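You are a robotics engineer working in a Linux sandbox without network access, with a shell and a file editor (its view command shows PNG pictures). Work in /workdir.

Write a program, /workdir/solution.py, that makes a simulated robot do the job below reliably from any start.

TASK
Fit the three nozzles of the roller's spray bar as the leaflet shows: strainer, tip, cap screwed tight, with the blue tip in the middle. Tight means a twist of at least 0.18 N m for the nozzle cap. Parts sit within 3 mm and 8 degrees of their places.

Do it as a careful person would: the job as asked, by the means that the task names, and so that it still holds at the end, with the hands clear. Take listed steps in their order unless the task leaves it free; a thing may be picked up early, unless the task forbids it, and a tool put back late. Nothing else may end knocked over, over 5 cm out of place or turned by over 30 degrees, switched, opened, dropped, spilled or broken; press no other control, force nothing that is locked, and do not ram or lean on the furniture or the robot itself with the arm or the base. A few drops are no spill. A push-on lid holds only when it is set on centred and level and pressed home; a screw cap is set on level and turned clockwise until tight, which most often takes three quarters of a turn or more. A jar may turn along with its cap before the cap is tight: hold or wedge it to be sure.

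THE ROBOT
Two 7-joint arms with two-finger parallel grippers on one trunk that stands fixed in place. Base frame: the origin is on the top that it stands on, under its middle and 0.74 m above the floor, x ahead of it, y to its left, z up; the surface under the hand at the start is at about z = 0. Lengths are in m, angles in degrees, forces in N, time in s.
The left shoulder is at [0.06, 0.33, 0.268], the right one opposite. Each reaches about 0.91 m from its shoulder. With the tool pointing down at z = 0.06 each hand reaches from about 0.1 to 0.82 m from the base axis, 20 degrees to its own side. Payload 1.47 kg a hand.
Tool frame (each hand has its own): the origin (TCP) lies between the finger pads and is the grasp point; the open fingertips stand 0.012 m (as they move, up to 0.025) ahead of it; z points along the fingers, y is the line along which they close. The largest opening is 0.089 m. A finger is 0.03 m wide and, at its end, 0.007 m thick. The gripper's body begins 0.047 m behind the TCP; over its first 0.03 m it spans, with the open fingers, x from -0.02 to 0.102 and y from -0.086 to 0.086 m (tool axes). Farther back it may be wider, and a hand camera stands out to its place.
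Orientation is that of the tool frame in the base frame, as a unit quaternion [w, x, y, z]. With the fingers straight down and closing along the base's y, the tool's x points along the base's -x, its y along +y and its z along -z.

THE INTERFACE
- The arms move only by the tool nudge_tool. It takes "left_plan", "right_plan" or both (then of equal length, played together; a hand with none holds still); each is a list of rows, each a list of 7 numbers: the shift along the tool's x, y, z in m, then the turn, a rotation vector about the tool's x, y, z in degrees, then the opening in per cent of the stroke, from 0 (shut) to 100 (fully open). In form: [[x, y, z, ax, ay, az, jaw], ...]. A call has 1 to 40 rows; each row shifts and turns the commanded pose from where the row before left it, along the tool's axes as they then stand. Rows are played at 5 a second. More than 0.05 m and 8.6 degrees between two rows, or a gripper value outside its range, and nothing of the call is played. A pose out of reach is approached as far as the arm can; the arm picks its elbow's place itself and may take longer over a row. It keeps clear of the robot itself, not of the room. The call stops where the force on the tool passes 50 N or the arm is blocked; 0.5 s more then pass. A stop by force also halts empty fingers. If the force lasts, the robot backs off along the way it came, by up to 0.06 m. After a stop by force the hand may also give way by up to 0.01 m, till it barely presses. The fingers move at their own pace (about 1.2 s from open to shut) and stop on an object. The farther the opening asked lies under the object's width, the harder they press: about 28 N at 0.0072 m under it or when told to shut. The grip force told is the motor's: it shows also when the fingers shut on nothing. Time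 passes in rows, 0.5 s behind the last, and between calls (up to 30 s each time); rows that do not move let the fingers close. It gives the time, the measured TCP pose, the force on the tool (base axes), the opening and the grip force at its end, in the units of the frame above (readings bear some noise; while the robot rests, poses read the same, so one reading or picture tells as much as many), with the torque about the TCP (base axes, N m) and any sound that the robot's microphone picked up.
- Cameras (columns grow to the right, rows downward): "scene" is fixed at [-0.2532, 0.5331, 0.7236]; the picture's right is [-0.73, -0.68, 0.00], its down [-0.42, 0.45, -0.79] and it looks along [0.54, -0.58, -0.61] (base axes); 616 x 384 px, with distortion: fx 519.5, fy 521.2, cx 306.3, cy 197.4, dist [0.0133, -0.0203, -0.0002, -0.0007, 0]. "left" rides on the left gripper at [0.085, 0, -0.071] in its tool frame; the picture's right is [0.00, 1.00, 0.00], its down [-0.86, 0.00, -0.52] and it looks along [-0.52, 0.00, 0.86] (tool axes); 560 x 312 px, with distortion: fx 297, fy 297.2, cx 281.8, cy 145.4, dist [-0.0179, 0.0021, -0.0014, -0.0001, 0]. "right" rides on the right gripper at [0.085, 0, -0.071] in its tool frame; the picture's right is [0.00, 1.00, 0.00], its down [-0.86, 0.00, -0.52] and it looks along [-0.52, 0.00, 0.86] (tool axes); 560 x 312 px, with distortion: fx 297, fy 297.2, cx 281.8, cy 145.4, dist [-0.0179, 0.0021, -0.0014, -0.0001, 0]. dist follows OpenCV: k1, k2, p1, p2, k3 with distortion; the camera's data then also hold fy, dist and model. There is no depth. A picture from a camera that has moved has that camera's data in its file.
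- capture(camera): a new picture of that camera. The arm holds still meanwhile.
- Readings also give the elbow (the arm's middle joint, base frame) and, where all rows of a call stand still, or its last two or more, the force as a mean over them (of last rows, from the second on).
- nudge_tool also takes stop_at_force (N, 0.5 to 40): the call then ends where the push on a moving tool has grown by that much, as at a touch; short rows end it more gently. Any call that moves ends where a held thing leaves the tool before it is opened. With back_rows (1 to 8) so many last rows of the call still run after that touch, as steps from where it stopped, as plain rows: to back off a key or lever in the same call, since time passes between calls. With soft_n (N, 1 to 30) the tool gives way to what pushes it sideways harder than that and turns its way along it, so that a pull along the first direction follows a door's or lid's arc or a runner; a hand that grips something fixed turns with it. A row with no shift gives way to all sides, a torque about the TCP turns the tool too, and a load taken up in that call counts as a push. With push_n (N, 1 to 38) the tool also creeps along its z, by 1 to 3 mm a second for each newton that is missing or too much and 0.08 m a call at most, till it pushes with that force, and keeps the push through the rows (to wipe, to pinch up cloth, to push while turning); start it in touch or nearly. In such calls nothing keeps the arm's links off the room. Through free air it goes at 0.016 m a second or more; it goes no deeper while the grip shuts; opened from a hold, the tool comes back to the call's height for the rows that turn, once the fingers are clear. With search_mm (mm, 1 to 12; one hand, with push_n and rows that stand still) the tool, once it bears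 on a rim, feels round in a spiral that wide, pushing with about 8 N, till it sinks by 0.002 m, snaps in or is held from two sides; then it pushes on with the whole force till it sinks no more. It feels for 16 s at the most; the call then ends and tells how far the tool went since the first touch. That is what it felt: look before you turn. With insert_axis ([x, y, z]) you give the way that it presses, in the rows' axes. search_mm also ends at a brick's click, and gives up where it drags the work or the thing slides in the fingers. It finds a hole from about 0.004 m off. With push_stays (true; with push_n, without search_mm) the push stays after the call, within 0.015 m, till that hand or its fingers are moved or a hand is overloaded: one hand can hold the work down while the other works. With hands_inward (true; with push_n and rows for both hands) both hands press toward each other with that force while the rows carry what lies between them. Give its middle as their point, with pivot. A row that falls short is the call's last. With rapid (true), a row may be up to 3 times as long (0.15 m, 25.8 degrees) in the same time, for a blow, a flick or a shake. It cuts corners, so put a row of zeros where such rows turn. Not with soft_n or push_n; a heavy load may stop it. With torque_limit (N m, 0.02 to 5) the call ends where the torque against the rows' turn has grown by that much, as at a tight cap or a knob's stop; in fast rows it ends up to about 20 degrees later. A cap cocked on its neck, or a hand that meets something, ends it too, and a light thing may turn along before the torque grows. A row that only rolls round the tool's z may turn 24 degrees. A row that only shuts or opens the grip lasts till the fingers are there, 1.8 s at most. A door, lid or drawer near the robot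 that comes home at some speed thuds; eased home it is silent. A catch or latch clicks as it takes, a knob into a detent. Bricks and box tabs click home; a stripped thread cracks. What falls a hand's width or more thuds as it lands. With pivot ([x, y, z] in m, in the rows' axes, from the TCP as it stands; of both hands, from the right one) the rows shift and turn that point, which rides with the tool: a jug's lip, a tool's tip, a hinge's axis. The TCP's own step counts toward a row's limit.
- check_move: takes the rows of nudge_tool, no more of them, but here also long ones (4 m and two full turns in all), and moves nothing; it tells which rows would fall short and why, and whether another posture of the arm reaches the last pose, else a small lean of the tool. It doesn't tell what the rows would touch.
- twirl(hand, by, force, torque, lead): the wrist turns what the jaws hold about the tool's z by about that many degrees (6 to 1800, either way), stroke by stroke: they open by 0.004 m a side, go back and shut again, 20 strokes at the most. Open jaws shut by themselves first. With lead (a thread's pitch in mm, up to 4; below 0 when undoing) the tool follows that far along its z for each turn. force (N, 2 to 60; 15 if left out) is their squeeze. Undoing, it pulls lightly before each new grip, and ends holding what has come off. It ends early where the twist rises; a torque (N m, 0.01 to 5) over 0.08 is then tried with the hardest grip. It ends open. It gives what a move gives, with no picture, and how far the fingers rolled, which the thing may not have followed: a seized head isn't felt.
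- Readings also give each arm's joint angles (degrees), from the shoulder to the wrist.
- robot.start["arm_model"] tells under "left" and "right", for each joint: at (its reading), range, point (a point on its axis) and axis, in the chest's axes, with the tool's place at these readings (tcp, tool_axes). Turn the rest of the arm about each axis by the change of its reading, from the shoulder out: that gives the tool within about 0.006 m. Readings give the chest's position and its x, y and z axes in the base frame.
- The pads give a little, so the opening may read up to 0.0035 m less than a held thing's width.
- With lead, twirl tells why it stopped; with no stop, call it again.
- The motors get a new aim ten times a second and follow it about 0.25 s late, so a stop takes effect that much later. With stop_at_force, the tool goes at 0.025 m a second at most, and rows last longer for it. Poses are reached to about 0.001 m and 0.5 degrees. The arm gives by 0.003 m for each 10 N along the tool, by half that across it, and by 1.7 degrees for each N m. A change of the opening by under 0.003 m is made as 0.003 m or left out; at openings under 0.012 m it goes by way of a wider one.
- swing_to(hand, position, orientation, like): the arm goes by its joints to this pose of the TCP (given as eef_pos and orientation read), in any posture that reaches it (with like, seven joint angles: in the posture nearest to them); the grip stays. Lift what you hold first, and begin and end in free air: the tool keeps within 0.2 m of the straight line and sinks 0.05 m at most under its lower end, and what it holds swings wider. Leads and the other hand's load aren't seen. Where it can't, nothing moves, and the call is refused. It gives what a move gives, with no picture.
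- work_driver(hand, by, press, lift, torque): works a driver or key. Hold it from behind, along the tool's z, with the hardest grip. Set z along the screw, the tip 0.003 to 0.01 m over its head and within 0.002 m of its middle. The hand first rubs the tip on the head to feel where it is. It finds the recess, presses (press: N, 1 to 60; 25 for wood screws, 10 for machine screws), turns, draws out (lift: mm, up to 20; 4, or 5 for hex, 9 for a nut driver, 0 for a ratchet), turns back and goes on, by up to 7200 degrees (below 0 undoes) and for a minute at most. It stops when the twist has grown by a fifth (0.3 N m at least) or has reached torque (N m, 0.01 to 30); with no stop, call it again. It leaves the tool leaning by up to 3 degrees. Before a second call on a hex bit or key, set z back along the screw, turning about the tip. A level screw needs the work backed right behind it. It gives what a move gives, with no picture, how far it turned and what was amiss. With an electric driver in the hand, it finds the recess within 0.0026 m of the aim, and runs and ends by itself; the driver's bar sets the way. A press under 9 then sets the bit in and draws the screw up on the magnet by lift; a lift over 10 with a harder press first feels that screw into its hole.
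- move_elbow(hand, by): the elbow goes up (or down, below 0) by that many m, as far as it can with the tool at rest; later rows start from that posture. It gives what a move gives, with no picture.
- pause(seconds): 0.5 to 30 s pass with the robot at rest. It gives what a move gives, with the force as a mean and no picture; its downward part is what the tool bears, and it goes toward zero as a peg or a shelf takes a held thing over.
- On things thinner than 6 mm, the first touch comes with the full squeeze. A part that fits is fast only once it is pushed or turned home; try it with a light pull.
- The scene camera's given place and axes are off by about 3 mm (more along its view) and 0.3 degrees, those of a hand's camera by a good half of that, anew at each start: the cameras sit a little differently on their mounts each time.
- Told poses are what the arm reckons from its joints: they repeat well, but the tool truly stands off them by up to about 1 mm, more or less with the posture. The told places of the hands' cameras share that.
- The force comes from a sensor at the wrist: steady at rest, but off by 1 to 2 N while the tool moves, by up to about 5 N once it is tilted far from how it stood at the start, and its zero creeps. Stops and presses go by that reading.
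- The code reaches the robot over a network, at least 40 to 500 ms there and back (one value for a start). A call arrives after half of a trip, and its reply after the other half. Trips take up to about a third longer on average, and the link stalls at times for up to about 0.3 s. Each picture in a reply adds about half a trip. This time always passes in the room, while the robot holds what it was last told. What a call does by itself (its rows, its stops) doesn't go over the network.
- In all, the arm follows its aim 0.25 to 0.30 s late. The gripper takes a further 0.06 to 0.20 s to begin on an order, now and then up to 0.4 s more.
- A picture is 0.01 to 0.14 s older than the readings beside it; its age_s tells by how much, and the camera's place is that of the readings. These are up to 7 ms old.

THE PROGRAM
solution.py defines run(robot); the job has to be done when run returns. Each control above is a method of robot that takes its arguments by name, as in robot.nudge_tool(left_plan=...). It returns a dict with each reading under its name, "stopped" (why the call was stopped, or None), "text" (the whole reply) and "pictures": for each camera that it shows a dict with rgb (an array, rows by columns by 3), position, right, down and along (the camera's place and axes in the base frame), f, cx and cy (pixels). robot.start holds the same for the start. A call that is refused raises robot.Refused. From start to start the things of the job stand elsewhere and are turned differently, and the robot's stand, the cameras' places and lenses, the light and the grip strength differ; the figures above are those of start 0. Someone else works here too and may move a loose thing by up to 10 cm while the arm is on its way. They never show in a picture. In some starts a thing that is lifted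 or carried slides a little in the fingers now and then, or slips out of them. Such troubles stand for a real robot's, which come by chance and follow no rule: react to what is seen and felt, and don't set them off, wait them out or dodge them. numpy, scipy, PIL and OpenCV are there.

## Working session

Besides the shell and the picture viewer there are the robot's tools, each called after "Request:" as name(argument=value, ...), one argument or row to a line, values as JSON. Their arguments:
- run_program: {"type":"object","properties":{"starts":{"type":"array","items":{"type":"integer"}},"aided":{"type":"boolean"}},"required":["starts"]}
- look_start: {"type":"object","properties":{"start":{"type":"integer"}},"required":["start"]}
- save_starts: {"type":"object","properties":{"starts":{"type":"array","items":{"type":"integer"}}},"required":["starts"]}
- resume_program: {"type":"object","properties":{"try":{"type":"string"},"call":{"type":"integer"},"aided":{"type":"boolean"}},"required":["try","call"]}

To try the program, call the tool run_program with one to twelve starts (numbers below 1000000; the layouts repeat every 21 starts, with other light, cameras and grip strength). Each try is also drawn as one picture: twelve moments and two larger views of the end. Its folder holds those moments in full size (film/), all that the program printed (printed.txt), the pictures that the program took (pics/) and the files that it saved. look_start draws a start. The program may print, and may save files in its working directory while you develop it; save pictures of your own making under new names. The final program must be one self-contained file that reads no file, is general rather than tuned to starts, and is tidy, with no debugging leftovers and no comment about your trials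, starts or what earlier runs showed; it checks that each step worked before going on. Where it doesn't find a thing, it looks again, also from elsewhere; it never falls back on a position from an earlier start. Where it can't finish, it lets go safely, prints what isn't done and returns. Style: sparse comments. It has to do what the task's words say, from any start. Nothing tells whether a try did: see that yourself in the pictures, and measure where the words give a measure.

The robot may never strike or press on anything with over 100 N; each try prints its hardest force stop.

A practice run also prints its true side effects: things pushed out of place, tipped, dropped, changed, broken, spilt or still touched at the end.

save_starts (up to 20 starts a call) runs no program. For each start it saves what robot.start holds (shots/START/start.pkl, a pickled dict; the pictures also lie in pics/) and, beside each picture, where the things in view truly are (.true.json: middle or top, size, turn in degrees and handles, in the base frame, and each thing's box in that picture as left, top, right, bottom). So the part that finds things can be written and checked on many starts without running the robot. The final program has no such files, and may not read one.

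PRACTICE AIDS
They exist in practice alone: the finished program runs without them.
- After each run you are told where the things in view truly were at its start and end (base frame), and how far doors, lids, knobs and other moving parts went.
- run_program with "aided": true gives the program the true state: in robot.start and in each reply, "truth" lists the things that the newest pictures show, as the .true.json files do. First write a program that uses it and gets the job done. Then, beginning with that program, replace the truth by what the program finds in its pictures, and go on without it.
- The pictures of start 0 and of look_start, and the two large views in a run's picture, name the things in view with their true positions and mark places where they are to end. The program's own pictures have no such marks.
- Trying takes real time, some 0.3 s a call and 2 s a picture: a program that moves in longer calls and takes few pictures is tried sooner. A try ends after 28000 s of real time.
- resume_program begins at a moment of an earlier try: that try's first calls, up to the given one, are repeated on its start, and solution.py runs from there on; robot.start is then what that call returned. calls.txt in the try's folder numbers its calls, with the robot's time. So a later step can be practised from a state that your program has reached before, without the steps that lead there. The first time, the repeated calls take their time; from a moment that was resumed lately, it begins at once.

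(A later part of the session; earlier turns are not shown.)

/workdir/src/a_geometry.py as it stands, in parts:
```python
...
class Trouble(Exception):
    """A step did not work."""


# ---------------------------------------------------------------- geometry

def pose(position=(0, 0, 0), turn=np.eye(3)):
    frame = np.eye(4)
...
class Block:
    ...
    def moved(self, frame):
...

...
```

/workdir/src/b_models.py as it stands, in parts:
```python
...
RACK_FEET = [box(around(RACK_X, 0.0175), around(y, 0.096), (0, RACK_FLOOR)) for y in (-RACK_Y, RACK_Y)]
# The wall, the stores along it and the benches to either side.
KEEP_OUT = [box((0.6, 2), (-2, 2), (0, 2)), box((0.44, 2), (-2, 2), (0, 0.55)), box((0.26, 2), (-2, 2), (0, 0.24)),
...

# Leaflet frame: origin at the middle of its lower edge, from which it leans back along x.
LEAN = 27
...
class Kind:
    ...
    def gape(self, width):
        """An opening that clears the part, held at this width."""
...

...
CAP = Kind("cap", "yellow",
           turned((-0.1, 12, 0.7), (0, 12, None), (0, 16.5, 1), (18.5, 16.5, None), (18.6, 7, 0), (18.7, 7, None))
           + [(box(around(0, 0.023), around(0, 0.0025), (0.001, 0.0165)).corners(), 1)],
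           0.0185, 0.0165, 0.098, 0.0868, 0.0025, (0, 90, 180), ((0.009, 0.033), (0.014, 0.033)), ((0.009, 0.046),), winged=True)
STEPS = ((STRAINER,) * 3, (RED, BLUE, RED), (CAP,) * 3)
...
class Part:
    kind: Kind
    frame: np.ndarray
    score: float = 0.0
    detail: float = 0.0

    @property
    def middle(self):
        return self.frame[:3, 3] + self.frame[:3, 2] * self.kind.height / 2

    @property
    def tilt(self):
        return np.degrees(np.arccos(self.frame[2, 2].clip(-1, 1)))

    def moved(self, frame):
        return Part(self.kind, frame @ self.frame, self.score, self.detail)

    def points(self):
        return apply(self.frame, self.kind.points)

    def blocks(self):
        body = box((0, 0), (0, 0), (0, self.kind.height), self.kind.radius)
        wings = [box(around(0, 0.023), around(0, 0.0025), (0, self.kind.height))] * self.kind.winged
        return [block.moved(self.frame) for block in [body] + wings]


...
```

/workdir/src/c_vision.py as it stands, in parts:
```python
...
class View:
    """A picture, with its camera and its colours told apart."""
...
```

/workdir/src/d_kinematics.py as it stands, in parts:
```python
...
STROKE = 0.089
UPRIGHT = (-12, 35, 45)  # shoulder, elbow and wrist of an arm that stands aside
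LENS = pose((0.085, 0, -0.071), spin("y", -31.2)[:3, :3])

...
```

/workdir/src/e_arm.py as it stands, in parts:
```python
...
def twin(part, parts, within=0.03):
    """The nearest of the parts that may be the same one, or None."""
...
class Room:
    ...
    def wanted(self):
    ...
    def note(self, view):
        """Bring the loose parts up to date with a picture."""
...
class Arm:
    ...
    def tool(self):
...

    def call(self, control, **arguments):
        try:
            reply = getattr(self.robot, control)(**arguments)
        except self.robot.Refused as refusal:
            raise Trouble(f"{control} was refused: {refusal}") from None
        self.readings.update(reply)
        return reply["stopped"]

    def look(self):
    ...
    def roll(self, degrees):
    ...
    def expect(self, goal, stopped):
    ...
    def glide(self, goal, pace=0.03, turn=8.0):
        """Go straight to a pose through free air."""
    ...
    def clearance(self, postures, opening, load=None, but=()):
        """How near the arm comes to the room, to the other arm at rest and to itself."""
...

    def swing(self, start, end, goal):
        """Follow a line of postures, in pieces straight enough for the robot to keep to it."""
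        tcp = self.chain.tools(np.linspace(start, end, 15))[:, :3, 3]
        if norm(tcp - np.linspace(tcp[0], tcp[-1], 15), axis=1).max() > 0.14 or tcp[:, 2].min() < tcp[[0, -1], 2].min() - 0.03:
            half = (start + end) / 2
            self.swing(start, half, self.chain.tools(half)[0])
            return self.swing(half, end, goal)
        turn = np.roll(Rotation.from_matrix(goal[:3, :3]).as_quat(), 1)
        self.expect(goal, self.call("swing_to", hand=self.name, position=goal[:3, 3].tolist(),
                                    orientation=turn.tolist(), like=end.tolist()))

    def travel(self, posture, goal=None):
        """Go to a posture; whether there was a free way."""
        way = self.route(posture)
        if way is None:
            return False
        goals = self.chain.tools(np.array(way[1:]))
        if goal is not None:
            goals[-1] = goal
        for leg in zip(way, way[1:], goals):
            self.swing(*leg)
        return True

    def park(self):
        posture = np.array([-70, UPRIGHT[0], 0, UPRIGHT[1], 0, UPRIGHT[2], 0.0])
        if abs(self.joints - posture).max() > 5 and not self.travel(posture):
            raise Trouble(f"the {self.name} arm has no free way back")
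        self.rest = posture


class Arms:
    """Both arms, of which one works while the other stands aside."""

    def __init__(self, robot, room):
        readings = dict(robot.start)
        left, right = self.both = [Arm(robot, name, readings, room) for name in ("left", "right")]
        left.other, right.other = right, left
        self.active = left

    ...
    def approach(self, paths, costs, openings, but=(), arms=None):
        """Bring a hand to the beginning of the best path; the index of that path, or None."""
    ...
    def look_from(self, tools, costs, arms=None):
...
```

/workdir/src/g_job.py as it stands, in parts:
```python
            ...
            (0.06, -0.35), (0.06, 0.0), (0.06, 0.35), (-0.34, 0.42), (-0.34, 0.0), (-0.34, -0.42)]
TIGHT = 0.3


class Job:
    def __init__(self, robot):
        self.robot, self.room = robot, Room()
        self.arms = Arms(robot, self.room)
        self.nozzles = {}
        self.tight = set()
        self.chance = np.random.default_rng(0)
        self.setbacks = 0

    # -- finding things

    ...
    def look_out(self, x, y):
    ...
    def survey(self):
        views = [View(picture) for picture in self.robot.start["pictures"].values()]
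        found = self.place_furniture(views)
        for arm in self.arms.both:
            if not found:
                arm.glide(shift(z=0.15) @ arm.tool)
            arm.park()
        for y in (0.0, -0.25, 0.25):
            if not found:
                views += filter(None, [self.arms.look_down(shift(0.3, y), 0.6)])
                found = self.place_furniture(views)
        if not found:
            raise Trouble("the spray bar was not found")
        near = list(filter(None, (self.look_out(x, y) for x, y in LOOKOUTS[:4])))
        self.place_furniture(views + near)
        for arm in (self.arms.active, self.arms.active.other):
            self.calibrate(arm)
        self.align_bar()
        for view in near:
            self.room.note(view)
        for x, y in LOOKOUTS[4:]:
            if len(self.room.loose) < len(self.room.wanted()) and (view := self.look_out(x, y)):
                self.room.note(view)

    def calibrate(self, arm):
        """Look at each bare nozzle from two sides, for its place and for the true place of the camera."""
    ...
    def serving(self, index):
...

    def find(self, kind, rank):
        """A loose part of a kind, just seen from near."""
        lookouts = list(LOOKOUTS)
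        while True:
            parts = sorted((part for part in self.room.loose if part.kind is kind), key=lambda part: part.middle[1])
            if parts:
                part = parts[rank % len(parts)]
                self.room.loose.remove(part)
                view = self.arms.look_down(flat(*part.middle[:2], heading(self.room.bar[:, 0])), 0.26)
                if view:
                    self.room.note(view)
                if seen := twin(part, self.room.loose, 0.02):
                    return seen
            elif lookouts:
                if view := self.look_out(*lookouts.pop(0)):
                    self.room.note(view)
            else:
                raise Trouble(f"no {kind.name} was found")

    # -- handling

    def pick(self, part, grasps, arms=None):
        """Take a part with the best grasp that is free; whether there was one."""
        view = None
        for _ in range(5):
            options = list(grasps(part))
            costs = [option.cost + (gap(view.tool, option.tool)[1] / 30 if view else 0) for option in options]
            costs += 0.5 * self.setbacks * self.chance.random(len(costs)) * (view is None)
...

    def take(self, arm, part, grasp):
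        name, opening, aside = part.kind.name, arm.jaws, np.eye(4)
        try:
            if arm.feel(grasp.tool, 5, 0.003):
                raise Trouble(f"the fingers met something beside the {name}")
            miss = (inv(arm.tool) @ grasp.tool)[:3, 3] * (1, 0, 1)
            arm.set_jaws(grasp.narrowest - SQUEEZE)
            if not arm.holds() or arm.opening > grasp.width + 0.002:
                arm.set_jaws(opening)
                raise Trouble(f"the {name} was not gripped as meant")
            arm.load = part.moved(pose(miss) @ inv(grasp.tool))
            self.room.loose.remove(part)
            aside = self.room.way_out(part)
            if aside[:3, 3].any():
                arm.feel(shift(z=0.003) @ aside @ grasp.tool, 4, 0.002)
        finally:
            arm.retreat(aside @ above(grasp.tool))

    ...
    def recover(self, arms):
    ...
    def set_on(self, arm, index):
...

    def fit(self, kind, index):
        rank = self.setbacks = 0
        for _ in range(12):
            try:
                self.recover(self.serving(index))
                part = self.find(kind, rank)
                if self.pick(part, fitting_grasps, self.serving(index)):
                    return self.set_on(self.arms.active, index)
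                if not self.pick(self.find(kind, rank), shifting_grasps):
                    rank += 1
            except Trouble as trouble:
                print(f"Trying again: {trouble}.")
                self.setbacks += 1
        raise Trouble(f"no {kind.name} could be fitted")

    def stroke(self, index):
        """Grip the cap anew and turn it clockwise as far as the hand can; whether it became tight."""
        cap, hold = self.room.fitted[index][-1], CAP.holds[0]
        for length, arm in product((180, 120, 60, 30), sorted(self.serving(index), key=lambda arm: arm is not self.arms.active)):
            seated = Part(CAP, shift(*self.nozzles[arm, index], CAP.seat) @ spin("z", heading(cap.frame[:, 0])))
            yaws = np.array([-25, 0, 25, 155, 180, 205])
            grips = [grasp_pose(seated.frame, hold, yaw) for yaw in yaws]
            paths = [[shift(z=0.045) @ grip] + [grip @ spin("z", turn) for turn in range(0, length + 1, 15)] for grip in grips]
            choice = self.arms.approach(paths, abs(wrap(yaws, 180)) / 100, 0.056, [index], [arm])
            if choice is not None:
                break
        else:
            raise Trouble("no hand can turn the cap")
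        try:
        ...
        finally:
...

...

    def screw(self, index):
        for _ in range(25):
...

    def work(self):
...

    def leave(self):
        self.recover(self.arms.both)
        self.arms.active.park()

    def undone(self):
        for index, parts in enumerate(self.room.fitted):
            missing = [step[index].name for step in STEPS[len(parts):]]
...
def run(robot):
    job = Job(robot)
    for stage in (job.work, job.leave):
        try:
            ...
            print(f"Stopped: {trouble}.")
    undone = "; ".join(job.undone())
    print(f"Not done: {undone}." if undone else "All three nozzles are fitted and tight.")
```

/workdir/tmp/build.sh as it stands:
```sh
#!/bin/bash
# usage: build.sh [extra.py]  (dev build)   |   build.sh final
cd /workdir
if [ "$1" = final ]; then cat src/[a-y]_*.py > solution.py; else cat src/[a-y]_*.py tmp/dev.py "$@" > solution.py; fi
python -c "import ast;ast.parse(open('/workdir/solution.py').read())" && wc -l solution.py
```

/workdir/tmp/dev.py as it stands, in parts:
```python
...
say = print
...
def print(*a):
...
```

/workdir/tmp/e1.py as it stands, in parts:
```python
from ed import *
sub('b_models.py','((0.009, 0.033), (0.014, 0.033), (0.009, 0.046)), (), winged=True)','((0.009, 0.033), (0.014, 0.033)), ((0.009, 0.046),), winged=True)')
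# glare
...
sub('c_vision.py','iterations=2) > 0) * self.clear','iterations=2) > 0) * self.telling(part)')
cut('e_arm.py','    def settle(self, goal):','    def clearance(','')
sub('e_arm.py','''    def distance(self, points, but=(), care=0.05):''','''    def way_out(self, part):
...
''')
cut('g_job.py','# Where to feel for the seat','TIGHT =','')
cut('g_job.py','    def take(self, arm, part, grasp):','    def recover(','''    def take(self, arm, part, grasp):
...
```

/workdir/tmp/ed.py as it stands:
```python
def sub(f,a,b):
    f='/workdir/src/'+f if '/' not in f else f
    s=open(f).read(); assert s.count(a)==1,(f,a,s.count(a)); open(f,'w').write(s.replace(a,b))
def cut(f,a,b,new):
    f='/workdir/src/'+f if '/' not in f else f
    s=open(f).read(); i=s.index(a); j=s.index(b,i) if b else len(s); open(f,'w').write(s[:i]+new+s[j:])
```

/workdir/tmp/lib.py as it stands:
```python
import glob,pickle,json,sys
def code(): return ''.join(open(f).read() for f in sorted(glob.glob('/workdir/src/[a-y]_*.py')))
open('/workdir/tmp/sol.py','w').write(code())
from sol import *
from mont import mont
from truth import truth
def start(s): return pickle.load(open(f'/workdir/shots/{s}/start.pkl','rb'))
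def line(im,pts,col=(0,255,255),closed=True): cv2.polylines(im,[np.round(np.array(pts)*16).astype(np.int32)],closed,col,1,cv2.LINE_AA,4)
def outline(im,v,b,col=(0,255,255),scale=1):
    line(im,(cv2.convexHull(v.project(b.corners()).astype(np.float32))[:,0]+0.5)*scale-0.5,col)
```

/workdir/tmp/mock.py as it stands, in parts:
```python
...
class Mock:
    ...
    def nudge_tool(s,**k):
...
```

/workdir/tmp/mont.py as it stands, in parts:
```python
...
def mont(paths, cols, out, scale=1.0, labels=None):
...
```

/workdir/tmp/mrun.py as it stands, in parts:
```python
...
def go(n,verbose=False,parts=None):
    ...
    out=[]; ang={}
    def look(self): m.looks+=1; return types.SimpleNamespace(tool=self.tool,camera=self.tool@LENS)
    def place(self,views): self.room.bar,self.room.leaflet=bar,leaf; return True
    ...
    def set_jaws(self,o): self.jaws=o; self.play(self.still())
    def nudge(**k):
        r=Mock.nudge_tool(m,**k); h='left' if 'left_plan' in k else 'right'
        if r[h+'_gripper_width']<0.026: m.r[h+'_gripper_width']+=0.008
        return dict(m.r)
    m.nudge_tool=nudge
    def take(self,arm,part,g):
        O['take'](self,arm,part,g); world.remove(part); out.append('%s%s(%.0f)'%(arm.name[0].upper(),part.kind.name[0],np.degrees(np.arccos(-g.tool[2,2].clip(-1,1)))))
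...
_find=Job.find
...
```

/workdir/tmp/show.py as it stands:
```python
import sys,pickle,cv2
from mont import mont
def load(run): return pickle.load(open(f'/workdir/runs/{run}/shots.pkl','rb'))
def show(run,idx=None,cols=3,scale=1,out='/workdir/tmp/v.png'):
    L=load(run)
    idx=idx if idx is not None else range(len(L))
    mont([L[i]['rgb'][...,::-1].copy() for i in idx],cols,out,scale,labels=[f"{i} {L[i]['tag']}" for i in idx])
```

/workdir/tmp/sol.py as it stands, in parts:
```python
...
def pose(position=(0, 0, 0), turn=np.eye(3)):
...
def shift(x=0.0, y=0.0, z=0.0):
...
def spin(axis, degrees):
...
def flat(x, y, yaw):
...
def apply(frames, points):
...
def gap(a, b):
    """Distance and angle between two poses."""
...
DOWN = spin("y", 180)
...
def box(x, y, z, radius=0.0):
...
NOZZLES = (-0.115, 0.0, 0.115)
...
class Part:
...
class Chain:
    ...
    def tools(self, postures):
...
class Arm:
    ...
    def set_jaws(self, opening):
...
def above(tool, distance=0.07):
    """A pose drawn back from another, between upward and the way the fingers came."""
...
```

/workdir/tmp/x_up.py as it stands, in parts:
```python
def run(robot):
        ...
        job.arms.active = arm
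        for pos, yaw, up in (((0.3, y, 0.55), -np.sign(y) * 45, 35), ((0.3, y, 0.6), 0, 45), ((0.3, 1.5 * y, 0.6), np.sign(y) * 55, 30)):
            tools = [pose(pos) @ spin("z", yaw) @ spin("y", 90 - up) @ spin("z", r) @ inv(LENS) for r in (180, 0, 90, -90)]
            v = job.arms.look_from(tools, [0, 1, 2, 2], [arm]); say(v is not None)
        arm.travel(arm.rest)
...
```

Request:
resume_program(
  try="023_start15",
  call=266,
  aided=true,
)

```text
start 15: the program crashed; ended at 512 s after 0 calls; force stops 0; side effects: spray tip is still touched; picture: runs/025_start15/film.png
truly, at the start (base frame, m): nozzle strainer middle [0.115, 0.178, 0.016], turned 88.0 degrees; red spray tip middle [0.172, -0.281, 0.009], turned 73.0 degrees; nozzle strainer middle [0.2, 0.102, 0.02], turned 21.0 degrees; blue spray tip middle [0.206, -0.104, 0.011], turned -133.0 degrees; nozzle strainer middle [0.15, 0.015, 0.016], turned 95.0 degrees; red spray tip middle [0.318, -0.425, 0.011], turned -91.0 degrees; nozzle cap middle [0.273, 0.007, 0.009], turned 134.0 degrees; nozzle cap middle [0.274, 0.218, 0.009], turned -145.0 degrees; nozzle cap middle [0.097, 0.081, 0.009], turned 119.0 degrees; spray bar leaflet middle [0.562, -0.085, 0.133], turned -107.0 degrees
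truly, at the end (base frame, m): nozzle strainer middle [0.33, 0.065, 0.08], turned 119.0 degrees; nozzle strainer middle [0.33, -0.05, 0.08], turned 64.0 degrees; blue spray tip middle [0.202, -0.093, 0.011], turned -115.0 degrees; nozzle strainer middle [0.33, -0.165, 0.08], turned 63.0 degrees; nozzle cap middle [0.273, 0.007, 0.009], turned 134.0 degrees; nozzle cap middle [0.274, 0.218, 0.009], turned -145.0 degrees; nozzle cap middle [0.097, 0.081, 0.009], turned 119.0 degrees; spray bar leaflet middle [0.562, -0.085, 0.133], turned -107.0 degrees
          ~~~~~~~~~~~~~~^^^^^^^^^^^^^^^
  File "<frozen runpy>", line 294, in run_path
  File "<frozen runpy>", line 98, in _run_module_code
  File "<frozen runpy>", line 88, in _run_code
  File "solution.py", line 1426, in <module>
    MODEL={"left": {"at": [63.04, -49.56, -33.64, 124.99, -25.27, 98.34, -144.31], "range": [[-175.0, 175.0], [-116.0, 118.0], [-175.0, 175.0], [-3.0, 181.0], [-175.0, 175.0], [-95.0, 178.0], [-175.0, 175.0]], "point": [[0.06, 0.33, 0.0], [0.06, 0.33, 0.0], [-0.0411, 0.5288, 0.1901], [-0.0023, 0.5167, 0.2234], [0.2836, 0.3517, 0.3431], [0.2836, 0.3517, 0.3431], [0.3455, 0.3073, 0.2463]], "axis": [[0.0, 0.0, -1.0], [0.8913, 0.4533, 0.0], [0.345, -0.6784, -0.6487], [0.5792, 0.6977, -0.4216], [-0.8029, 0.5776, -0.1472], [0.5839, 0.8118, 0.0007], [-0.0021, 0.0006, 1.0]], "slides": [false, false, false, false, false, false, false], "tcp": [0.3458, 0.3072, 0.0965], "tool_axes": [[-1.0, 0.0007, -0.0021], [0.0007, 1.0, -0.0006], [0.0021, -0.0006, -1.0]]}, "right": {"at": [44.77, -14.67, 4.05, 108.7, 1.04, 85.81, -131.3], "range": [[-175.0, 175.0], [-116.0, 118.0], [-175.0, 175.0], [-3.0, 181.0], [-175.0, 175.0], [-95.0, 178.0], [-175.0, 175.0]], "point": [[0.06, -0.33, 0.0], [0.06, -0.33, 0.0], [0.0073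, -0.3823, 0.2835], [0.0407, -0.3439, 0.2967], [0.2691, -0.0826, 0.3498], [0.2691, -0.0826, 0.3498], [0.3195, -0.0254, 0.2529]], "axis": [[0.0, 0.0, 1.0], [-0.7042, 0.71, 0.0], [-0.1798, -0.1784, 0.9674], [-0.751, 0.66, -0.0179], [0.6594, 0.7484, -0.0709], [-0.7503, 0.6611, 0.0002], [0.0014, 0.0018, -1.0]], "slides": [false, false, false, false, false, false, false], "tcp": [0.3197, -0.0251, 0.1031], "tool_axes": [[-1.0, 0.0014, -0.0013], [0.0014, 1.0, 0.0018], [0.0014, 0.0018, -1.0]]}}
                                                                                                                                                                                                                                                                                                                                                                                                                                                                                                                                                                                                         ^^^^^
NameError: name 'false' is not defined. Did you mean: 'False'?
```

```bash
cd /workdir; sed -i 's/false/False/g' tmp/x2.py; tmp/build.sh tmp/x2.py
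```

```text
1445 solution.py
```

Request:
resume_program(
  try="023_start15",
  call=266,
)

```text
start 15: the program ran to its end; ended at 517 s after 3 calls; force stops 0; side effects: spray tip is still touched; picture: runs/026_start15/film.png
truly, at the start (base frame, m): nozzle strainer middle [0.115, 0.178, 0.016], turned 88.0 degrees; red spray tip middle [0.172, -0.281, 0.009], turned 73.0 degrees; nozzle strainer middle [0.2, 0.102, 0.02], turned 21.0 degrees; blue spray tip middle [0.206, -0.104, 0.011], turned -133.0 degrees; nozzle strainer middle [0.15, 0.015, 0.016], turned 95.0 degrees; red spray tip middle [0.318, -0.425, 0.011], turned -91.0 degrees; nozzle cap middle [0.273, 0.007, 0.009], turned 134.0 degrees; nozzle cap middle [0.274, 0.218, 0.009], turned -145.0 degrees; nozzle cap middle [0.097, 0.081, 0.009], turned 119.0 degrees; spray bar leaflet middle [0.562, -0.085, 0.133], turned -107.0 degrees
truly, at the end (base frame, m): nozzle strainer middle [0.33, 0.065, 0.08], turned 119.0 degrees; red spray tip middle [0.259, -0.067, 0.009], turned -106.0 degrees; nozzle strainer middle [0.33, -0.05, 0.08], turned 64.0 degrees; blue spray tip middle [0.202, -0.093, 0.011], turned -115.0 degrees; nozzle strainer middle [0.33, -0.165, 0.08], turned 63.0 degrees; red spray tip middle [0.331, -0.165, 0.203], turned -161.0 degrees; nozzle cap middle [0.273, 0.007, 0.009], turned 134.0 degrees; nozzle cap middle [0.274, 0.218, 0.009], turned -145.0 degrees; nozzle cap middle [0.097, 0.081, 0.009], turned 119.0 degrees; spray bar leaflet middle [0.562, -0.085, 0.133], turned -107.0 degrees
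['stopped', 'text', 'clock', 'chest position', 'chest axes', 'pictures', 'arm_model'] []
[[200.4, -83.9, 97.0], [211.1, -117.4, 95.0], [223.6, -145.5, 99.3], [238.0, -167.3, 109.3], [254.2, -182.2, 124.6], [271.8, -189.8, 144.7], [290.3, -189.9, 169.1], [308.6, -182.5, 197.4], [325.9, -167.7, 229.2]]
refused [ 62.  18.   0.  94.   0.  68. -88.] it found no way there; nothing moved
ok [ 65.  15.   1. 111.   3.  43. -67.] [ 61.  15.   5. 111.   1.  44. -66.]
ok [ 62.  18.   0.  94.   0.  68. -88.] [ 60.  18.   2.  93.  -1.  69. -88.]
```

```bash
cd /workdir/tmp; python - <<'EOF'
from ed import *
sub('a_geometry.py','''    """A step did not work."""
''','''    """A step did not work."""


class Refusal(Trouble):
    """The robot declined a call, and nothing moved."""
''')
sub('e_arm.py','raise Trouble(f"{control} was refused','raise Refusal(f"{control} was refused')
cut('e_arm.py','    def swing(self, start, end, goal):','    def travel(','''    def swing(self, start, end, goal):
        """Follow a line of postures, in pieces straight enough for the robot to keep to it."""
        tcp = self.chain.tools(np.linspace(start, end, 15))[:, :3, 3]
        bulge = norm(tcp - np.linspace(tcp[0], tcp[-1], 15), axis=1).max()
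        if bulge < 0.14 and tcp[:, 2].min() > tcp[[0, -1], 2].min() - 0.03:
            turn = np.roll(Rotation.from_matrix(goal[:3, :3]).as_quat(), 1)
            try:
                return self.expect(goal, self.call("swing_to", hand=self.name, position=goal[:3, 3].tolist(),
                                                   orientation=turn.tolist(), like=end.tolist()))
            except Refusal:
                if abs(end - start).max() < 15:
                    return self.glide(goal)
        half = (start + end) / 2
        self.swing(start, half, self.chain.tools(half)[0])
        self.swing(half, end, goal)

''')
s=open('x_up.py').read()
s=s.replace("(((0.3, y, 0.55), -np.sign(y) * 45, 35), ((0.3, y, 0.6), 0, 45), ((0.3, 1.5 * y, 0.6), np.sign(y) * 55, 30))","(((0.4, 0.7 * y, 0.6), -np.sign(y) * 35, 35), ((0.35, 1.1 * y, 0.7), 0, 45), ((0.3, 1.8 * y, 0.65), np.sign(y) * 50, 30))")
s=s.replace("            v = job.arms.look_from(tools, [0, 1, 2, 2], [arm]); say(v is not None)","            try: v = job.arms.look_from(tools, [0, 1, 2, 2], [arm]); say(v is not None)\n            except Trouble as e: say(e)")
open('x_up.py','w').write(s)
EOF
cd ..; tmp/build.sh tmp/x_up.py
```

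```text
1445 solution.py
```

Request:
run_program(
  starts=[0],
  aided=true,
)

```text
start 0: the program ran to its end; ended at 48 s after 23 calls; force stops 0; side effects: none; picture: runs/027_start0/film.png
truly, at the start (base frame, m): nozzle strainer middle [0.256, 0.1, 0.016], turned -150.0 degrees; red spray tip middle [0.071, -0.175, 0.011], turned -18.0 degrees; nozzle strainer middle [0.222, -0.09, 0.016], turned -124.0 degrees; blue spray tip middle [0.231, 0.029, 0.011], turned 2.0 degrees; nozzle strainer middle [0.099, 0.126, 0.016], turned -104.0 degrees; red spray tip middle [0.378, -0.306, 0.011], turned -60.0 degrees; nozzle cap middle [0.383, 0.049, 0.009], turned -75.0 degrees; nozzle cap middle [0.289, -0.013, 0.009], turned 100.0 degrees; nozzle cap middle [0.158, -0.085, 0.009], turned 57.0 degrees; spray bar leaflet middle [0.551, 0.056, 0.133], turned -93.0 degrees; hose clips box middle [0.665, 0.47, 0.045], turned -84.0 degrees
truly, at the end (base frame, m): nozzle strainer middle [0.256, 0.1, 0.016], turned -150.0 degrees; red spray tip middle [0.071, -0.175, 0.011], turned -18.0 degrees; nozzle strainer middle [0.222, -0.09, 0.016], turned -124.0 degrees; blue spray tip middle [0.231, 0.029, 0.011], turned 2.0 degrees; nozzle strainer middle [0.099, 0.126, 0.016], turned -104.0 degrees; red spray tip middle [0.378, -0.306, 0.011], turned -60.0 degrees; nozzle cap middle [0.383, 0.049, 0.009], turned -75.0 degrees; nozzle cap middle [0.289, -0.013, 0.009], turned 100.0 degrees; nozzle cap middle [0.158, -0.085, 0.009], turned 57.0 degrees; spray bar leaflet middle [0.551, 0.056, 0.133], turned -93.0 degrees; hose clips box middle [0.665, 0.47, 0.045], turned -84.0 degrees
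bar [0.335 0.   ] -1.5000000000000002
True
True
True
True
True
True
```

```bash
cd /workdir/tmp; R=$(ls ../runs | tail -1); echo $R; python - $R <<'EOF'
from view import *
L=load(sys.argv[1]); 
for c in L: print(np.round(c['position'],3), np.round(c['along'],2), np.round(c['down'],2))
mont([c['rgb'][...,::-1].copy() for c in L],2,'/workdir/tmp/v.png',labels=[str(i) for i in range(len(L))])
EOF
```

```text
027_start0
[0.4   0.21  0.601] [ 0.67 -0.47  0.57] [-0.47  0.32  0.82]
[0.35  0.33  0.701] [ 0.71 -0.    0.71] [0. 1. 0.]
[0.301 0.54  0.65 ] [0.56 0.66 0.5 ] [-0.32 -0.38  0.87]
[ 0.401 -0.21   0.599] [0.67 0.47 0.57] [-0.47 -0.33  0.82]
[ 0.351 -0.329  0.7  ] [ 0.71 -0.    0.71] [-0. -1. -0.]
[ 0.3   -0.54   0.649] [ 0.56 -0.67  0.5 ] [-0.32  0.38  0.87]
```

View /workdir/tmp/v.png

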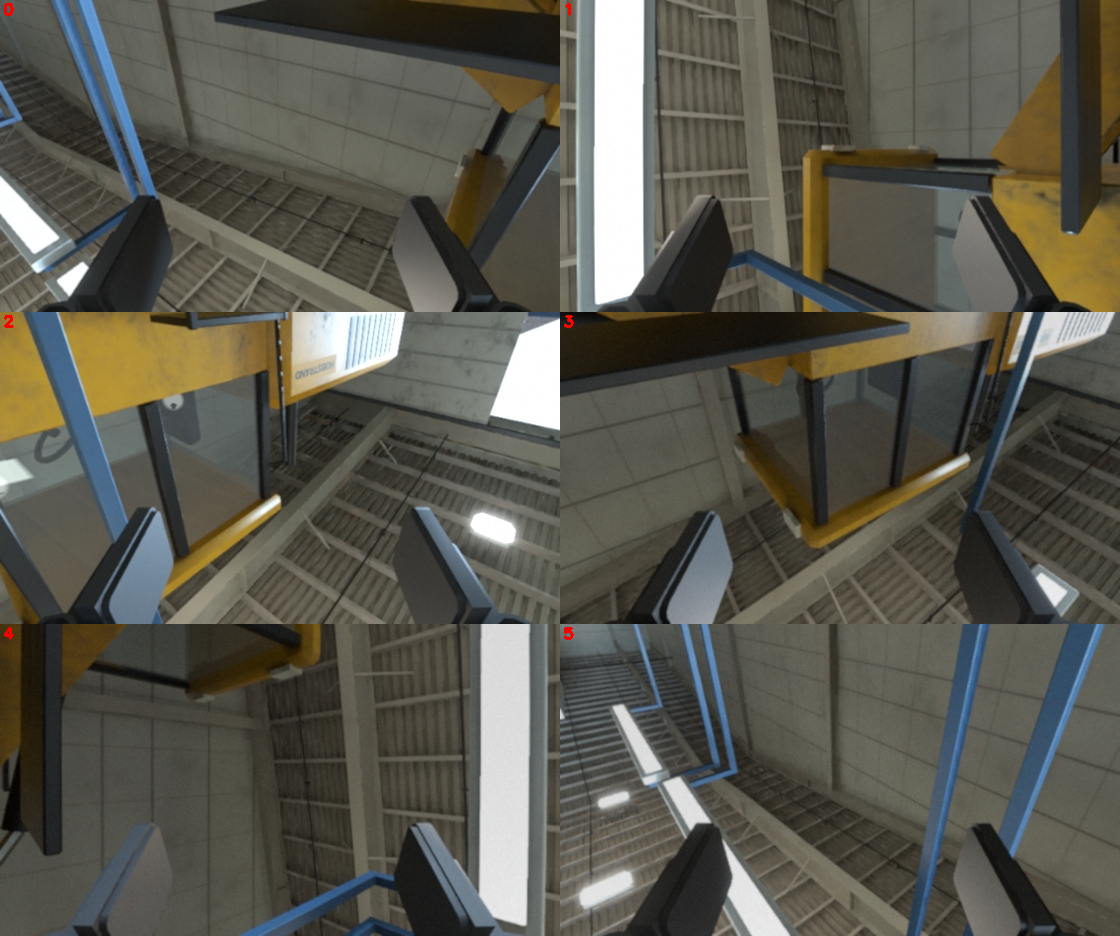

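```bash
cd /workdir/tmp; cat > e2.py <<'EOF'
from ed import *
cut('b_models.py','# The wall, the stores','# Leaflet frame','''# The wall with its posts, the stores along it, the lamp overhead and the benches to either side.
KEEP_OUT = [box((0.41, 2), (-2, 2), (0, 2)), box((0.26, 2), (-2, 2), (0, 0.24)), box((-0.05, 2), (-2, 2), (1.2, 2)),
            box((-0.4, 2), (-2, -0.85), (0, 0.35)), box((-0.4, 2), (0.85, 2), (0, 0.35))]

''')
sub('b_models.py','''    detail: float = 0.0
''','''    detail: float = 0.0
    due: float = 0.0  # for a part that creeps, the time at which it gets to this place
''')
sub('d_kinematics.py','''UPRIGHT = (-12, 35, 45)  # shoulder, elbow and wrist of an arm that stands aside
''','''ASIDE = np.array([(turn, -12, 0, 35, 0, 45, 0) for turn in (-90, -115, -70, -140)], float)
''')
cut('e_arm.py','    def park(self):','class Arms','''    def park(self):
        for posture in ASIDE[self.clearance(ASIDE, STROKE) > 0.04]:
            if abs(self.joints - posture).max() < 8 or self.travel(posture):
                self.rest = posture
                return
        raise Trouble(f"the {self.name} arm has no free way back")


''')
sub('e_arm.py','''    def call(self, control, **arguments):''','''    @property
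    def clock(self):
        return self.readings["clock"]

    def call(self, control, **arguments):''')
sub('g_job.py','''TIGHT = 0.3
''','''TIGHT = 0.3
LEAD = 17  # seconds to get ahead of a part that creeps
''')
sub('g_job.py','''            parts = sorted((part for part in self.room.loose if part.kind is kind), key=lambda part: part.middle[1])
''','''            hand = self.arms.active.tool[:3, 3]
            parts = sorted((part for part in self.room.loose if part.kind is kind), key=lambda part: norm(part.middle - hand))
''')
cut('g_job.py','    # -- handling','    def take(','''    def sight(self, arm, part):
        self.room.note(arm.look())
        seen = twin(part, self.room.loose, 0.12)
        if seen is None:
            raise Trouble(f"the {part.kind.name} is not where it was")
        return seen

    def watch(self, arm, part):
        """Where to meet a part: one that has fallen over may creep along."""
        first = self.sight(arm, part)
        if first.tilt < 5:
            return first
        begin = arm.clock
        arm.call("pause", seconds=2)
        second = self.sight(arm, first)
        speed = (second.middle - first.middle) * (1, 1, 0) / (arm.clock - begin)
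        if not 0.0004 < norm(speed) < 0.004:
            return second
        ahead = second.moved(pose(speed * LEAD))
        ahead.due = arm.clock + LEAD
        self.room.loose[self.room.loose.index(second)] = ahead
        return ahead

    # -- handling

    def pick(self, part, grasps, arms=None):
        """Take a part with the best grasp that is free; whether there was one."""
        seen_from = None
        for _ in range(5):
            options = list(grasps(part))
            costs = np.array([option.cost for option in options])
            if seen_from is None:
                costs += 0.5 * self.setbacks * self.chance.random(len(costs))
            else:
                costs += [gap(seen_from, option.tool)[1] / 30 for option in options]
            paths = [[above(option.tool, distance) for distance in (0.07, 0.03, 0)] for option in options]
            choice = self.arms.approach(paths, costs, [part.kind.gape(option.width) for option in options], [part], arms)
            if choice is None:
                return False
            arm = self.arms.active
            if seen_from is not None:
                distance, angle = gap(seen_from, arm.tool)
                if angle < 25 and (arm.clock < part.due - 5 if part.due else distance < 0.015):
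                    self.take(arm, part, options[choice])
                    return True
            seen_from, part = arm.tool, self.watch(arm, part)
        raise Trouble(f"the {part.kind.name} does not keep its place")

''')
sub('g_job.py','''            miss = (inv(arm.tool)''','''            if part.due > arm.clock + 1.3:
                arm.call("pause", seconds=part.due - arm.clock - 0.8)
            miss = (inv(arm.tool)''')
cut('g_job.py','    def fit(self, kind, index):','    def stroke(','''    def fit(self, kind, index):
        """Fit a part, or else move it to where it can be taken for that; whether it is fitted."""
        self.recover(self.serving(index))
        if self.pick(self.find(kind), fitting_grasps, self.serving(index)):
            self.set_on(self.arms.active, index)
            return True
        if not self.pick(self.find(kind), shifting_grasps):
            self.passed += 1
        return False

''')
sub('g_job.py','def find(self, kind, rank):','def find(self, kind):')
sub('g_job.py','parts[rank % len(parts)]','parts[self.passed % len(parts)]')
sub('g_job.py','''        self.setbacks = 0

    # -- finding''','''        self.setbacks = self.passed = 0

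    # -- finding''')
cut('g_job.py','    def screw(self, index):','    def leave(','''    # -- the whole job

    def persist(self, tries, step, *arguments):
        """Repeat a step until it reports success."""
        self.setbacks = self.passed = 0
        for _ in range(tries):
            try:
                if step(*arguments):
                    return True
            except Trouble as trouble:
                print(f"Trying again: {trouble}.")
                self.setbacks += 1
        return False

    def work(self):
        if not self.persist(3, self.survey):
            return
        for number, step in enumerate(STEPS):
            for index, kind in enumerate(step):
                fitted = len(self.room.fitted[index]) == number and self.persist(16, self.fit, kind, index)
                if fitted and kind is CAP and self.persist(30, self.stroke, index):
                    self.tight.add(index)

''')
sub('g_job.py','''        self.arms.active.park()

    def undone''','''        self.arms.active.park()
        return True

    def undone''')
sub('g_job.py','''            if len(self.room.loose) < len(self.room.wanted()) and (view := self.look_out(x, y)):
                self.room.note(view)
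''','''            if len(self.room.loose) < len(self.room.wanted()) and (view := self.look_out(x, y)):
                self.room.note(view)
        return True
''')
cut('g_job.py','    for stage in (job.work','    undone = ','''    job.work()
    job.persist(3, job.leave)
''')
sub('g_job.py','''        views = [View(picture) for picture in self.robot.start["pictures"].values()]
''','''        views = [View(picture) for picture in self.robot.start["pictures"].values()]
''')
EOF
python e2.py; sed -n 30,60p mrun.py; cat mock.py | head -60
```

```text
    Arm.look,Job.place_furniture,Room.note,Job.take,Job.put_down,Job.turn,Arm.travel=look,place,note,take,put_down,turn,travel
    sol.refit=refit; sol.find_bore=lambda view,guess: np.array([*guess[:2],BORE_HEIGHT]); sol.print=lambda *a: out.append('['+a[0][:60]+']') if 'was found' not in a[0] else None
    t=time.time(); N=len(world); run(m)
    print(n,'parts',N,'calls',m.n,'looks',m.looks,'%.0fs'%(time.time()-t),' '.join(out),flush=True)
O=dict(take=Job.take,put_down=Job.put_down,turn=Job.turn,travel=Arm.travel)
_find=Job.find
def find(self,kind,rank):
    if not any(p.kind is kind for p in self.room.loose): raise Trouble('none was found')
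    return _find(self,kind,rank)
Job.find=find
def work(self):
    self.survey()
    for number,step in enumerate(STEPS):
        for index,kind in enumerate(step):
            try: self.fit(kind,index)
            except Trouble: self.room.fitted[index].append(Part(kind,shift(*apply(self.room.bar,[(0,NOZZLES[index],kind.seat)])[0])))
            if kind is CAP: self.screw(index)
Job.work=work
if __name__=='__main__':
    for n in sys.argv[1:]: go(int(n))
"""kinematic mock: no physics; vision replaced by the truth"""
import lib, sol, numpy as np, pickle
from lib import *
B=pickle.load(open('/workdir/tmp/bars.pkl','rb'))
KINDS={'nozzle strainer':STRAINER,'red spray tip':RED,'blue spray tip':BLUE,'nozzle cap':CAP}
class Refused(Exception): pass
class Mock:
    Refused=Refused
    def __init__(s,n):
        s.start=start(n); s.r={k:v for k,v in s.start.items() if k!='pictures'}; s.r['stopped']=None; s.n=0; s.looks=0
        chest=pose(s.r['chest position'],np.array(s.r['chest axes']).T)
        s.chain={h:Chain(s.start['arm_model'][h],chest) for h in('left','right')}
        s.width=None
    def put(s,h,q):
        T=s.chain[h].tools(q)[0]; s.r[h+'_eef_pos']=T[:3,3]; s.r[h+'_orientation']=np.roll(Rotation.from_matrix(T[:3,:3]).as_quat(),1); s.r[h+'_joint angles']=np.array(q); s.n+=1
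    def tool(s,h): return pose(s.r[h+'_eef_pos'],Rotation.from_quat(np.roll(s.r[h+'_orientation'],-1)).as_matrix())
    def swing_to(s,hand,position,orientation,like):
        s.put(hand,np.array(like)); return dict(s.r)
    def pause(s,seconds): return dict(s.r)
    def nudge_tool(s,**k):
        h='left' if 'left_plan' in k else 'right'; T=s.tool(h); q=np.array(s.r[h+'_joint angles'])
        for row in k[h+'_plan']:
            T=T@pose(row[:3],Rotation.from_rotvec(row[3:6],degrees=True).as_matrix()); q=s.chain[h].solve(T[None],q)[0][0]
        s.put(h,q); s.r[h+'_gripper_width']=row[6]/100*STROKE
        return dict(s.r)
def furniture(n):
    bar=B[n][0]; yaw=round(heading(bar[:,0])/45)*45; bar=flat(*bar[:2,3].round(2),yaw)
    L=[t for t in truth(n) if 'leaflet' in t['name']][0]
    y=wrap(L['yaw']+90-yaw,180)+yaw
    return bar,flat(*L['centre'][:2],y)@shift(-0.0965+0.027)
```

```bash
cd /workdir/tmp; python - <<'EOF'
s=open('mrun.py').read()
s=s[:s.index('_find=Job.find')]+'''_find=Job.find
def find(self,kind):
    if not any(p.kind is kind for p in self.room.loose): raise Trouble('none was found')
    return _find(self,kind)
Job.find=find
Job.feel_in=lambda self,arm,goal: arm.glide(goal)
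def work(self):
    self.survey()
    for number,step in enumerate(STEPS):
        for index,kind in enumerate(step):
            if not self.persist(6,self.fit,kind,index): self.room.fitted[index].append(Part(kind,shift(*apply(self.room.bar,[(0,NOZZLES[index],kind.seat)])[0]))); sol.print('UNFIT')
            if kind is CAP: self.persist(8,self.stroke,index)
Job.work=work
if __name__=='__main__':
    for n in sys.argv[1:]: go(int(n))
'''
s=s.replace("' '.join(out),flush","' '.join(out)[:330],flush").replace("if r[h+'_gripper_width']<0.026","if r[h+'_gripper_width']<0.039 and abs(r[h+'_gripper_width']-0.032)>0.002")
s=s.replace("    def nudge(**k):\n        r=Mock.nudge_tool(m,**k); h='left' if 'left_plan' in k else 'right'\n","    def nudge(**k):\n        r=Mock.nudge_tool(m,**k); h='left' if 'left_plan' in k else 'right'\n")
s=s.replace("def look(self): m.looks+=1;","def look(self): m.looks+=1; self.readings['clock']+=1;").replace("return dict(m.r)\n    m.nudge_tool","return dict(m.r)\n    m.pause=lambda seconds: {'stopped':None}; del m.r['clock']\n    m.nudge_tool")
open('mrun.py','w').write(s)
EOF
(python mrun.py 1 3 5 7 9 11 13 15 17 19 > m1.txt 2>&1 & python mrun.py 0 2 4 6 8 10 12 14 16 18 20 > m2.txt 2>&1; wait); cat m1.txt m2.txt | sed 's/\[All three.*//; s/(0)//g' | cut -c1-230
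```

```text
1 parts 9 calls 257 looks 71 25s Ls Ls Rs Rr Rb put42 Rb(42) Rr Lc l6 l6 l6 Lc l6 l6 l6 Lc(30) put0 Rc r6 r6 r6 [Not done: the cap of nozzle 1 is not tight; the cap of nozzl]
3 parts 9 calls 275 looks 69 15s Rs Rs Rs(10) put0 Rs Rr Rb Rr Lc l6 l6 l6 Rc r6 r6 r6 Rc(10) put0 Rc r6 r6 r6 [Not done: the cap of nozzle 1 is not tight; the cap of nozzl]
5 parts 9 calls 238 looks 65 11s Ls Ls Ls Lr Lb Rr Rc(10) put0 Rc r6 r6 r6 Lc l6 l6 l6 Rc r6 r6 r6 [Not done: the cap of nozzle 1 is not tight; the cap of nozzl]
7 parts 8 calls 241 looks 66 11s Rs Rs Ls Lr Lb [UNFIT] Lc l6 l6 l6 Lc l6 l6 l6 Lc l6 l6 l6 [Not done: the cap of nozzle 1 is not tight; the cap of nozzl]
9 parts 8 calls 254 looks 70 13s Ls Ls Rs Rr Rb [UNFIT] Lc(10) put0 Lc l6 l6 l6 Lc l6 l6 l6 Lc l6 l6 l6 [Not done: the cap of nozzle 1 is not tight; the cap of nozzl]
11 parts 9 calls 238 looks 63 16s Rs Ls Ls Rr Rb Rr put0 Lr Lc l6 l6 l6 Lc l6 l6 l6 Lc l6 l6 l6 [Not done: the cap of nozzle 1 is not tight; the cap of nozzl]
13 parts 9 calls 259 looks 63 21s Ls Ls Ls Rr Rb Lr Rc r6 r6 r6 Rc r6 r6 r6 Rc(10) put0 Lc l6 l6 l6 [Not done: the cap of nozzle 1 is not tight; the cap of nozzl]
15 parts 9 calls 278 looks 77 18s Ls Ls Rs Lr(30) put110 Lr(10) put42 Lr(20) put17 Lr(17) Lb Rr Rc r6 r6 r6 Rc r6 r6 r6 Rc r6 r6 r6 [Not done: the cap of nozzle 1 is not tight; the cap of nozzl]
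17 parts 9 calls 259 looks 69 12s Rs Ls Ls Lr(10) put0 Lr Lb(10) put0 Lb Rr Rc r6 r6 r6 Lc l6 l6 l6 Rc r6 r6 r6 [Not done: the cap of nozzle 1 is not tight; the cap of nozzl]
19 parts 9 calls 283 looks 63 27s Rs Rs Ls Rr(10) put0 Rr Lb Rr Rc r6 r6 r6 Rc r6 r6 r6 Rc r6 r6 r6 [Not done: the cap of nozzle 1 is not tight; the cap of nozzl]
0 parts 9 calls 261 looks 69 20s Ls Ls Rs Lr Lb Lr Rc put0 Rc r6 r6 r6 Rc put0 Rc r6 r6 r6 Rc r6 r6 r6 [Not done: the cap of nozzle 1 is not tight; the cap of nozzl]
2 parts 9 calls 269 looks 73 20s Ls Ls Ls Lr(30) put0 Lr Lb Rr(10) put0 Rr Rc r6 r6 r6 Lc l6 l6 l6 Lc put0 Lc l6 l6 l6 [Not done: the cap of nozzle 1 is not tight; the cap of nozzl]
4 parts 9 calls 271 looks 69 17s Ls Rs Rs Lr Lb Rr(30) put0 Rr Rc r6 r6 r6 Rc put0 Rc r6 r6 r6 Lc l6 l6 l6 [Not done: the cap of nozzle 1 is not tight; the cap of nozzl]
6 parts 9 calls 308 looks 71 35s Rs Rs Ls(20) put0 Ls Rr put0 Rr Rb Rr Rc r6 r6 r6 Rc r6 r6 r6 Lc(20) put0 Rc r6 r6 r6 [Not done: the cap of nozzle 1 is not tight; the cap of nozzl]
8 parts 9 calls 303 looks 80 18s Rs Rs Rs Lr Lb put110 Lb(6) put42 Rb put0 Rb Lr(10) put0 Rr Lc l6 l6 l6 Lc l6 l6 l6 Lc l6 l6 l6 [Not done: the cap of nozzle 1 is not tight; the cap of nozzl]
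10 parts 9 calls 264 looks 65 11s Rs Ls Rs Lr(10) put0 Lr Lb Rr Lc l6 l6 l6 Lc l6 l6 l6 Lc l6 l6 l6 [Not done: the cap of nozzle 1 is not tight; the cap of nozzl]
12 parts 9 calls 266 looks 69 14s Ls Ls Rs Lr Lb Rr(30) put0 Rr Rc r6 r6 r6 Rc(30) put0 Rc r6 r6 r6 Rc r6 r6 r6 [Not done: the cap of nozzle 1 is not tight; the cap of nozzl]
14 parts 8 calls 283 looks 70 11s Ls Ls Rs Lr Lb [UNFIT] Lc l6 l6 l6 Lc(20) put0 Lc l6 l6 l6 Lc l6 l6 l6 [Not done: the cap of nozzle 1 is not tight; the cap of nozzl]
16 parts 9 calls 216 looks 61 7s Rs Rs Rs Lr Lb Lr Lc l6 l6 l6 Lc l6 l6 l6 Lc l6 l6 l6 [Not done: the cap of nozzle 1 is not tight; the cap of nozzl]
18 parts 9 calls 245 looks 67 11s Ls Ls Rs Lr Lb Rr(15) put35 Rr(35) Rc r6 r6 r6 Rc r6 r6 r6 Rc r6 r6 r6 [Not done: the cap of nozzle 1 is not tight; the cap of nozzl]
20 parts 9 calls 231 looks 61 16s Rs Ls Ls Lr Lb Lr Rc r6 r6 r6 Rc r6 r6 r6 Rc r6 r6 r6 [Not done: the cap of nozzle 1 is not tight; the cap of nozzl]
```

```bash
cd /workdir; cat > tmp/x_drop.py <<'EOF'

_set_on = Job.set_on
DROPPED = set()
def set_on(self, arm, index):
    key = (arm.load.kind.name, index)
    rng = np.random.default_rng(int(abs(self.robot.start['left_eef_pos'][0]) * 1e6) + len(DROPPED))
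    if key not in DROPPED:
        DROPPED.add(key)
        tools = [self.room.bar @ flat(rng.uniform(-0.16, -0.07), rng.uniform(-0.2, 0.2), rng.uniform(0, 360)) @ shift(z=rng.uniform(0.12, 0.17)) @ DOWN @ spin('x', rng.uniform(-30, 30)) @ spin('y', rng.uniform(-30, 30)) for _ in range(20)]
        self.arms.approach(np.array(tools)[:, None], 0, arm.opening, arms=[arm])
        j = arm.jaws; arm.set_jaws(j + 0.02); arm.set_jaws(j)
        print(' DROP', key); raise Trouble('dev drop')
    return _set_on(self, arm, index)
Job.set_on = set_on
Job.stroke = lambda self, index: True
_print = print
def print(*a):
    if 'dev drop' not in str(a[0]): _print(*a)
EOF
tmp/build.sh tmp/x_drop.py
```

```text
1480 solution.py
```

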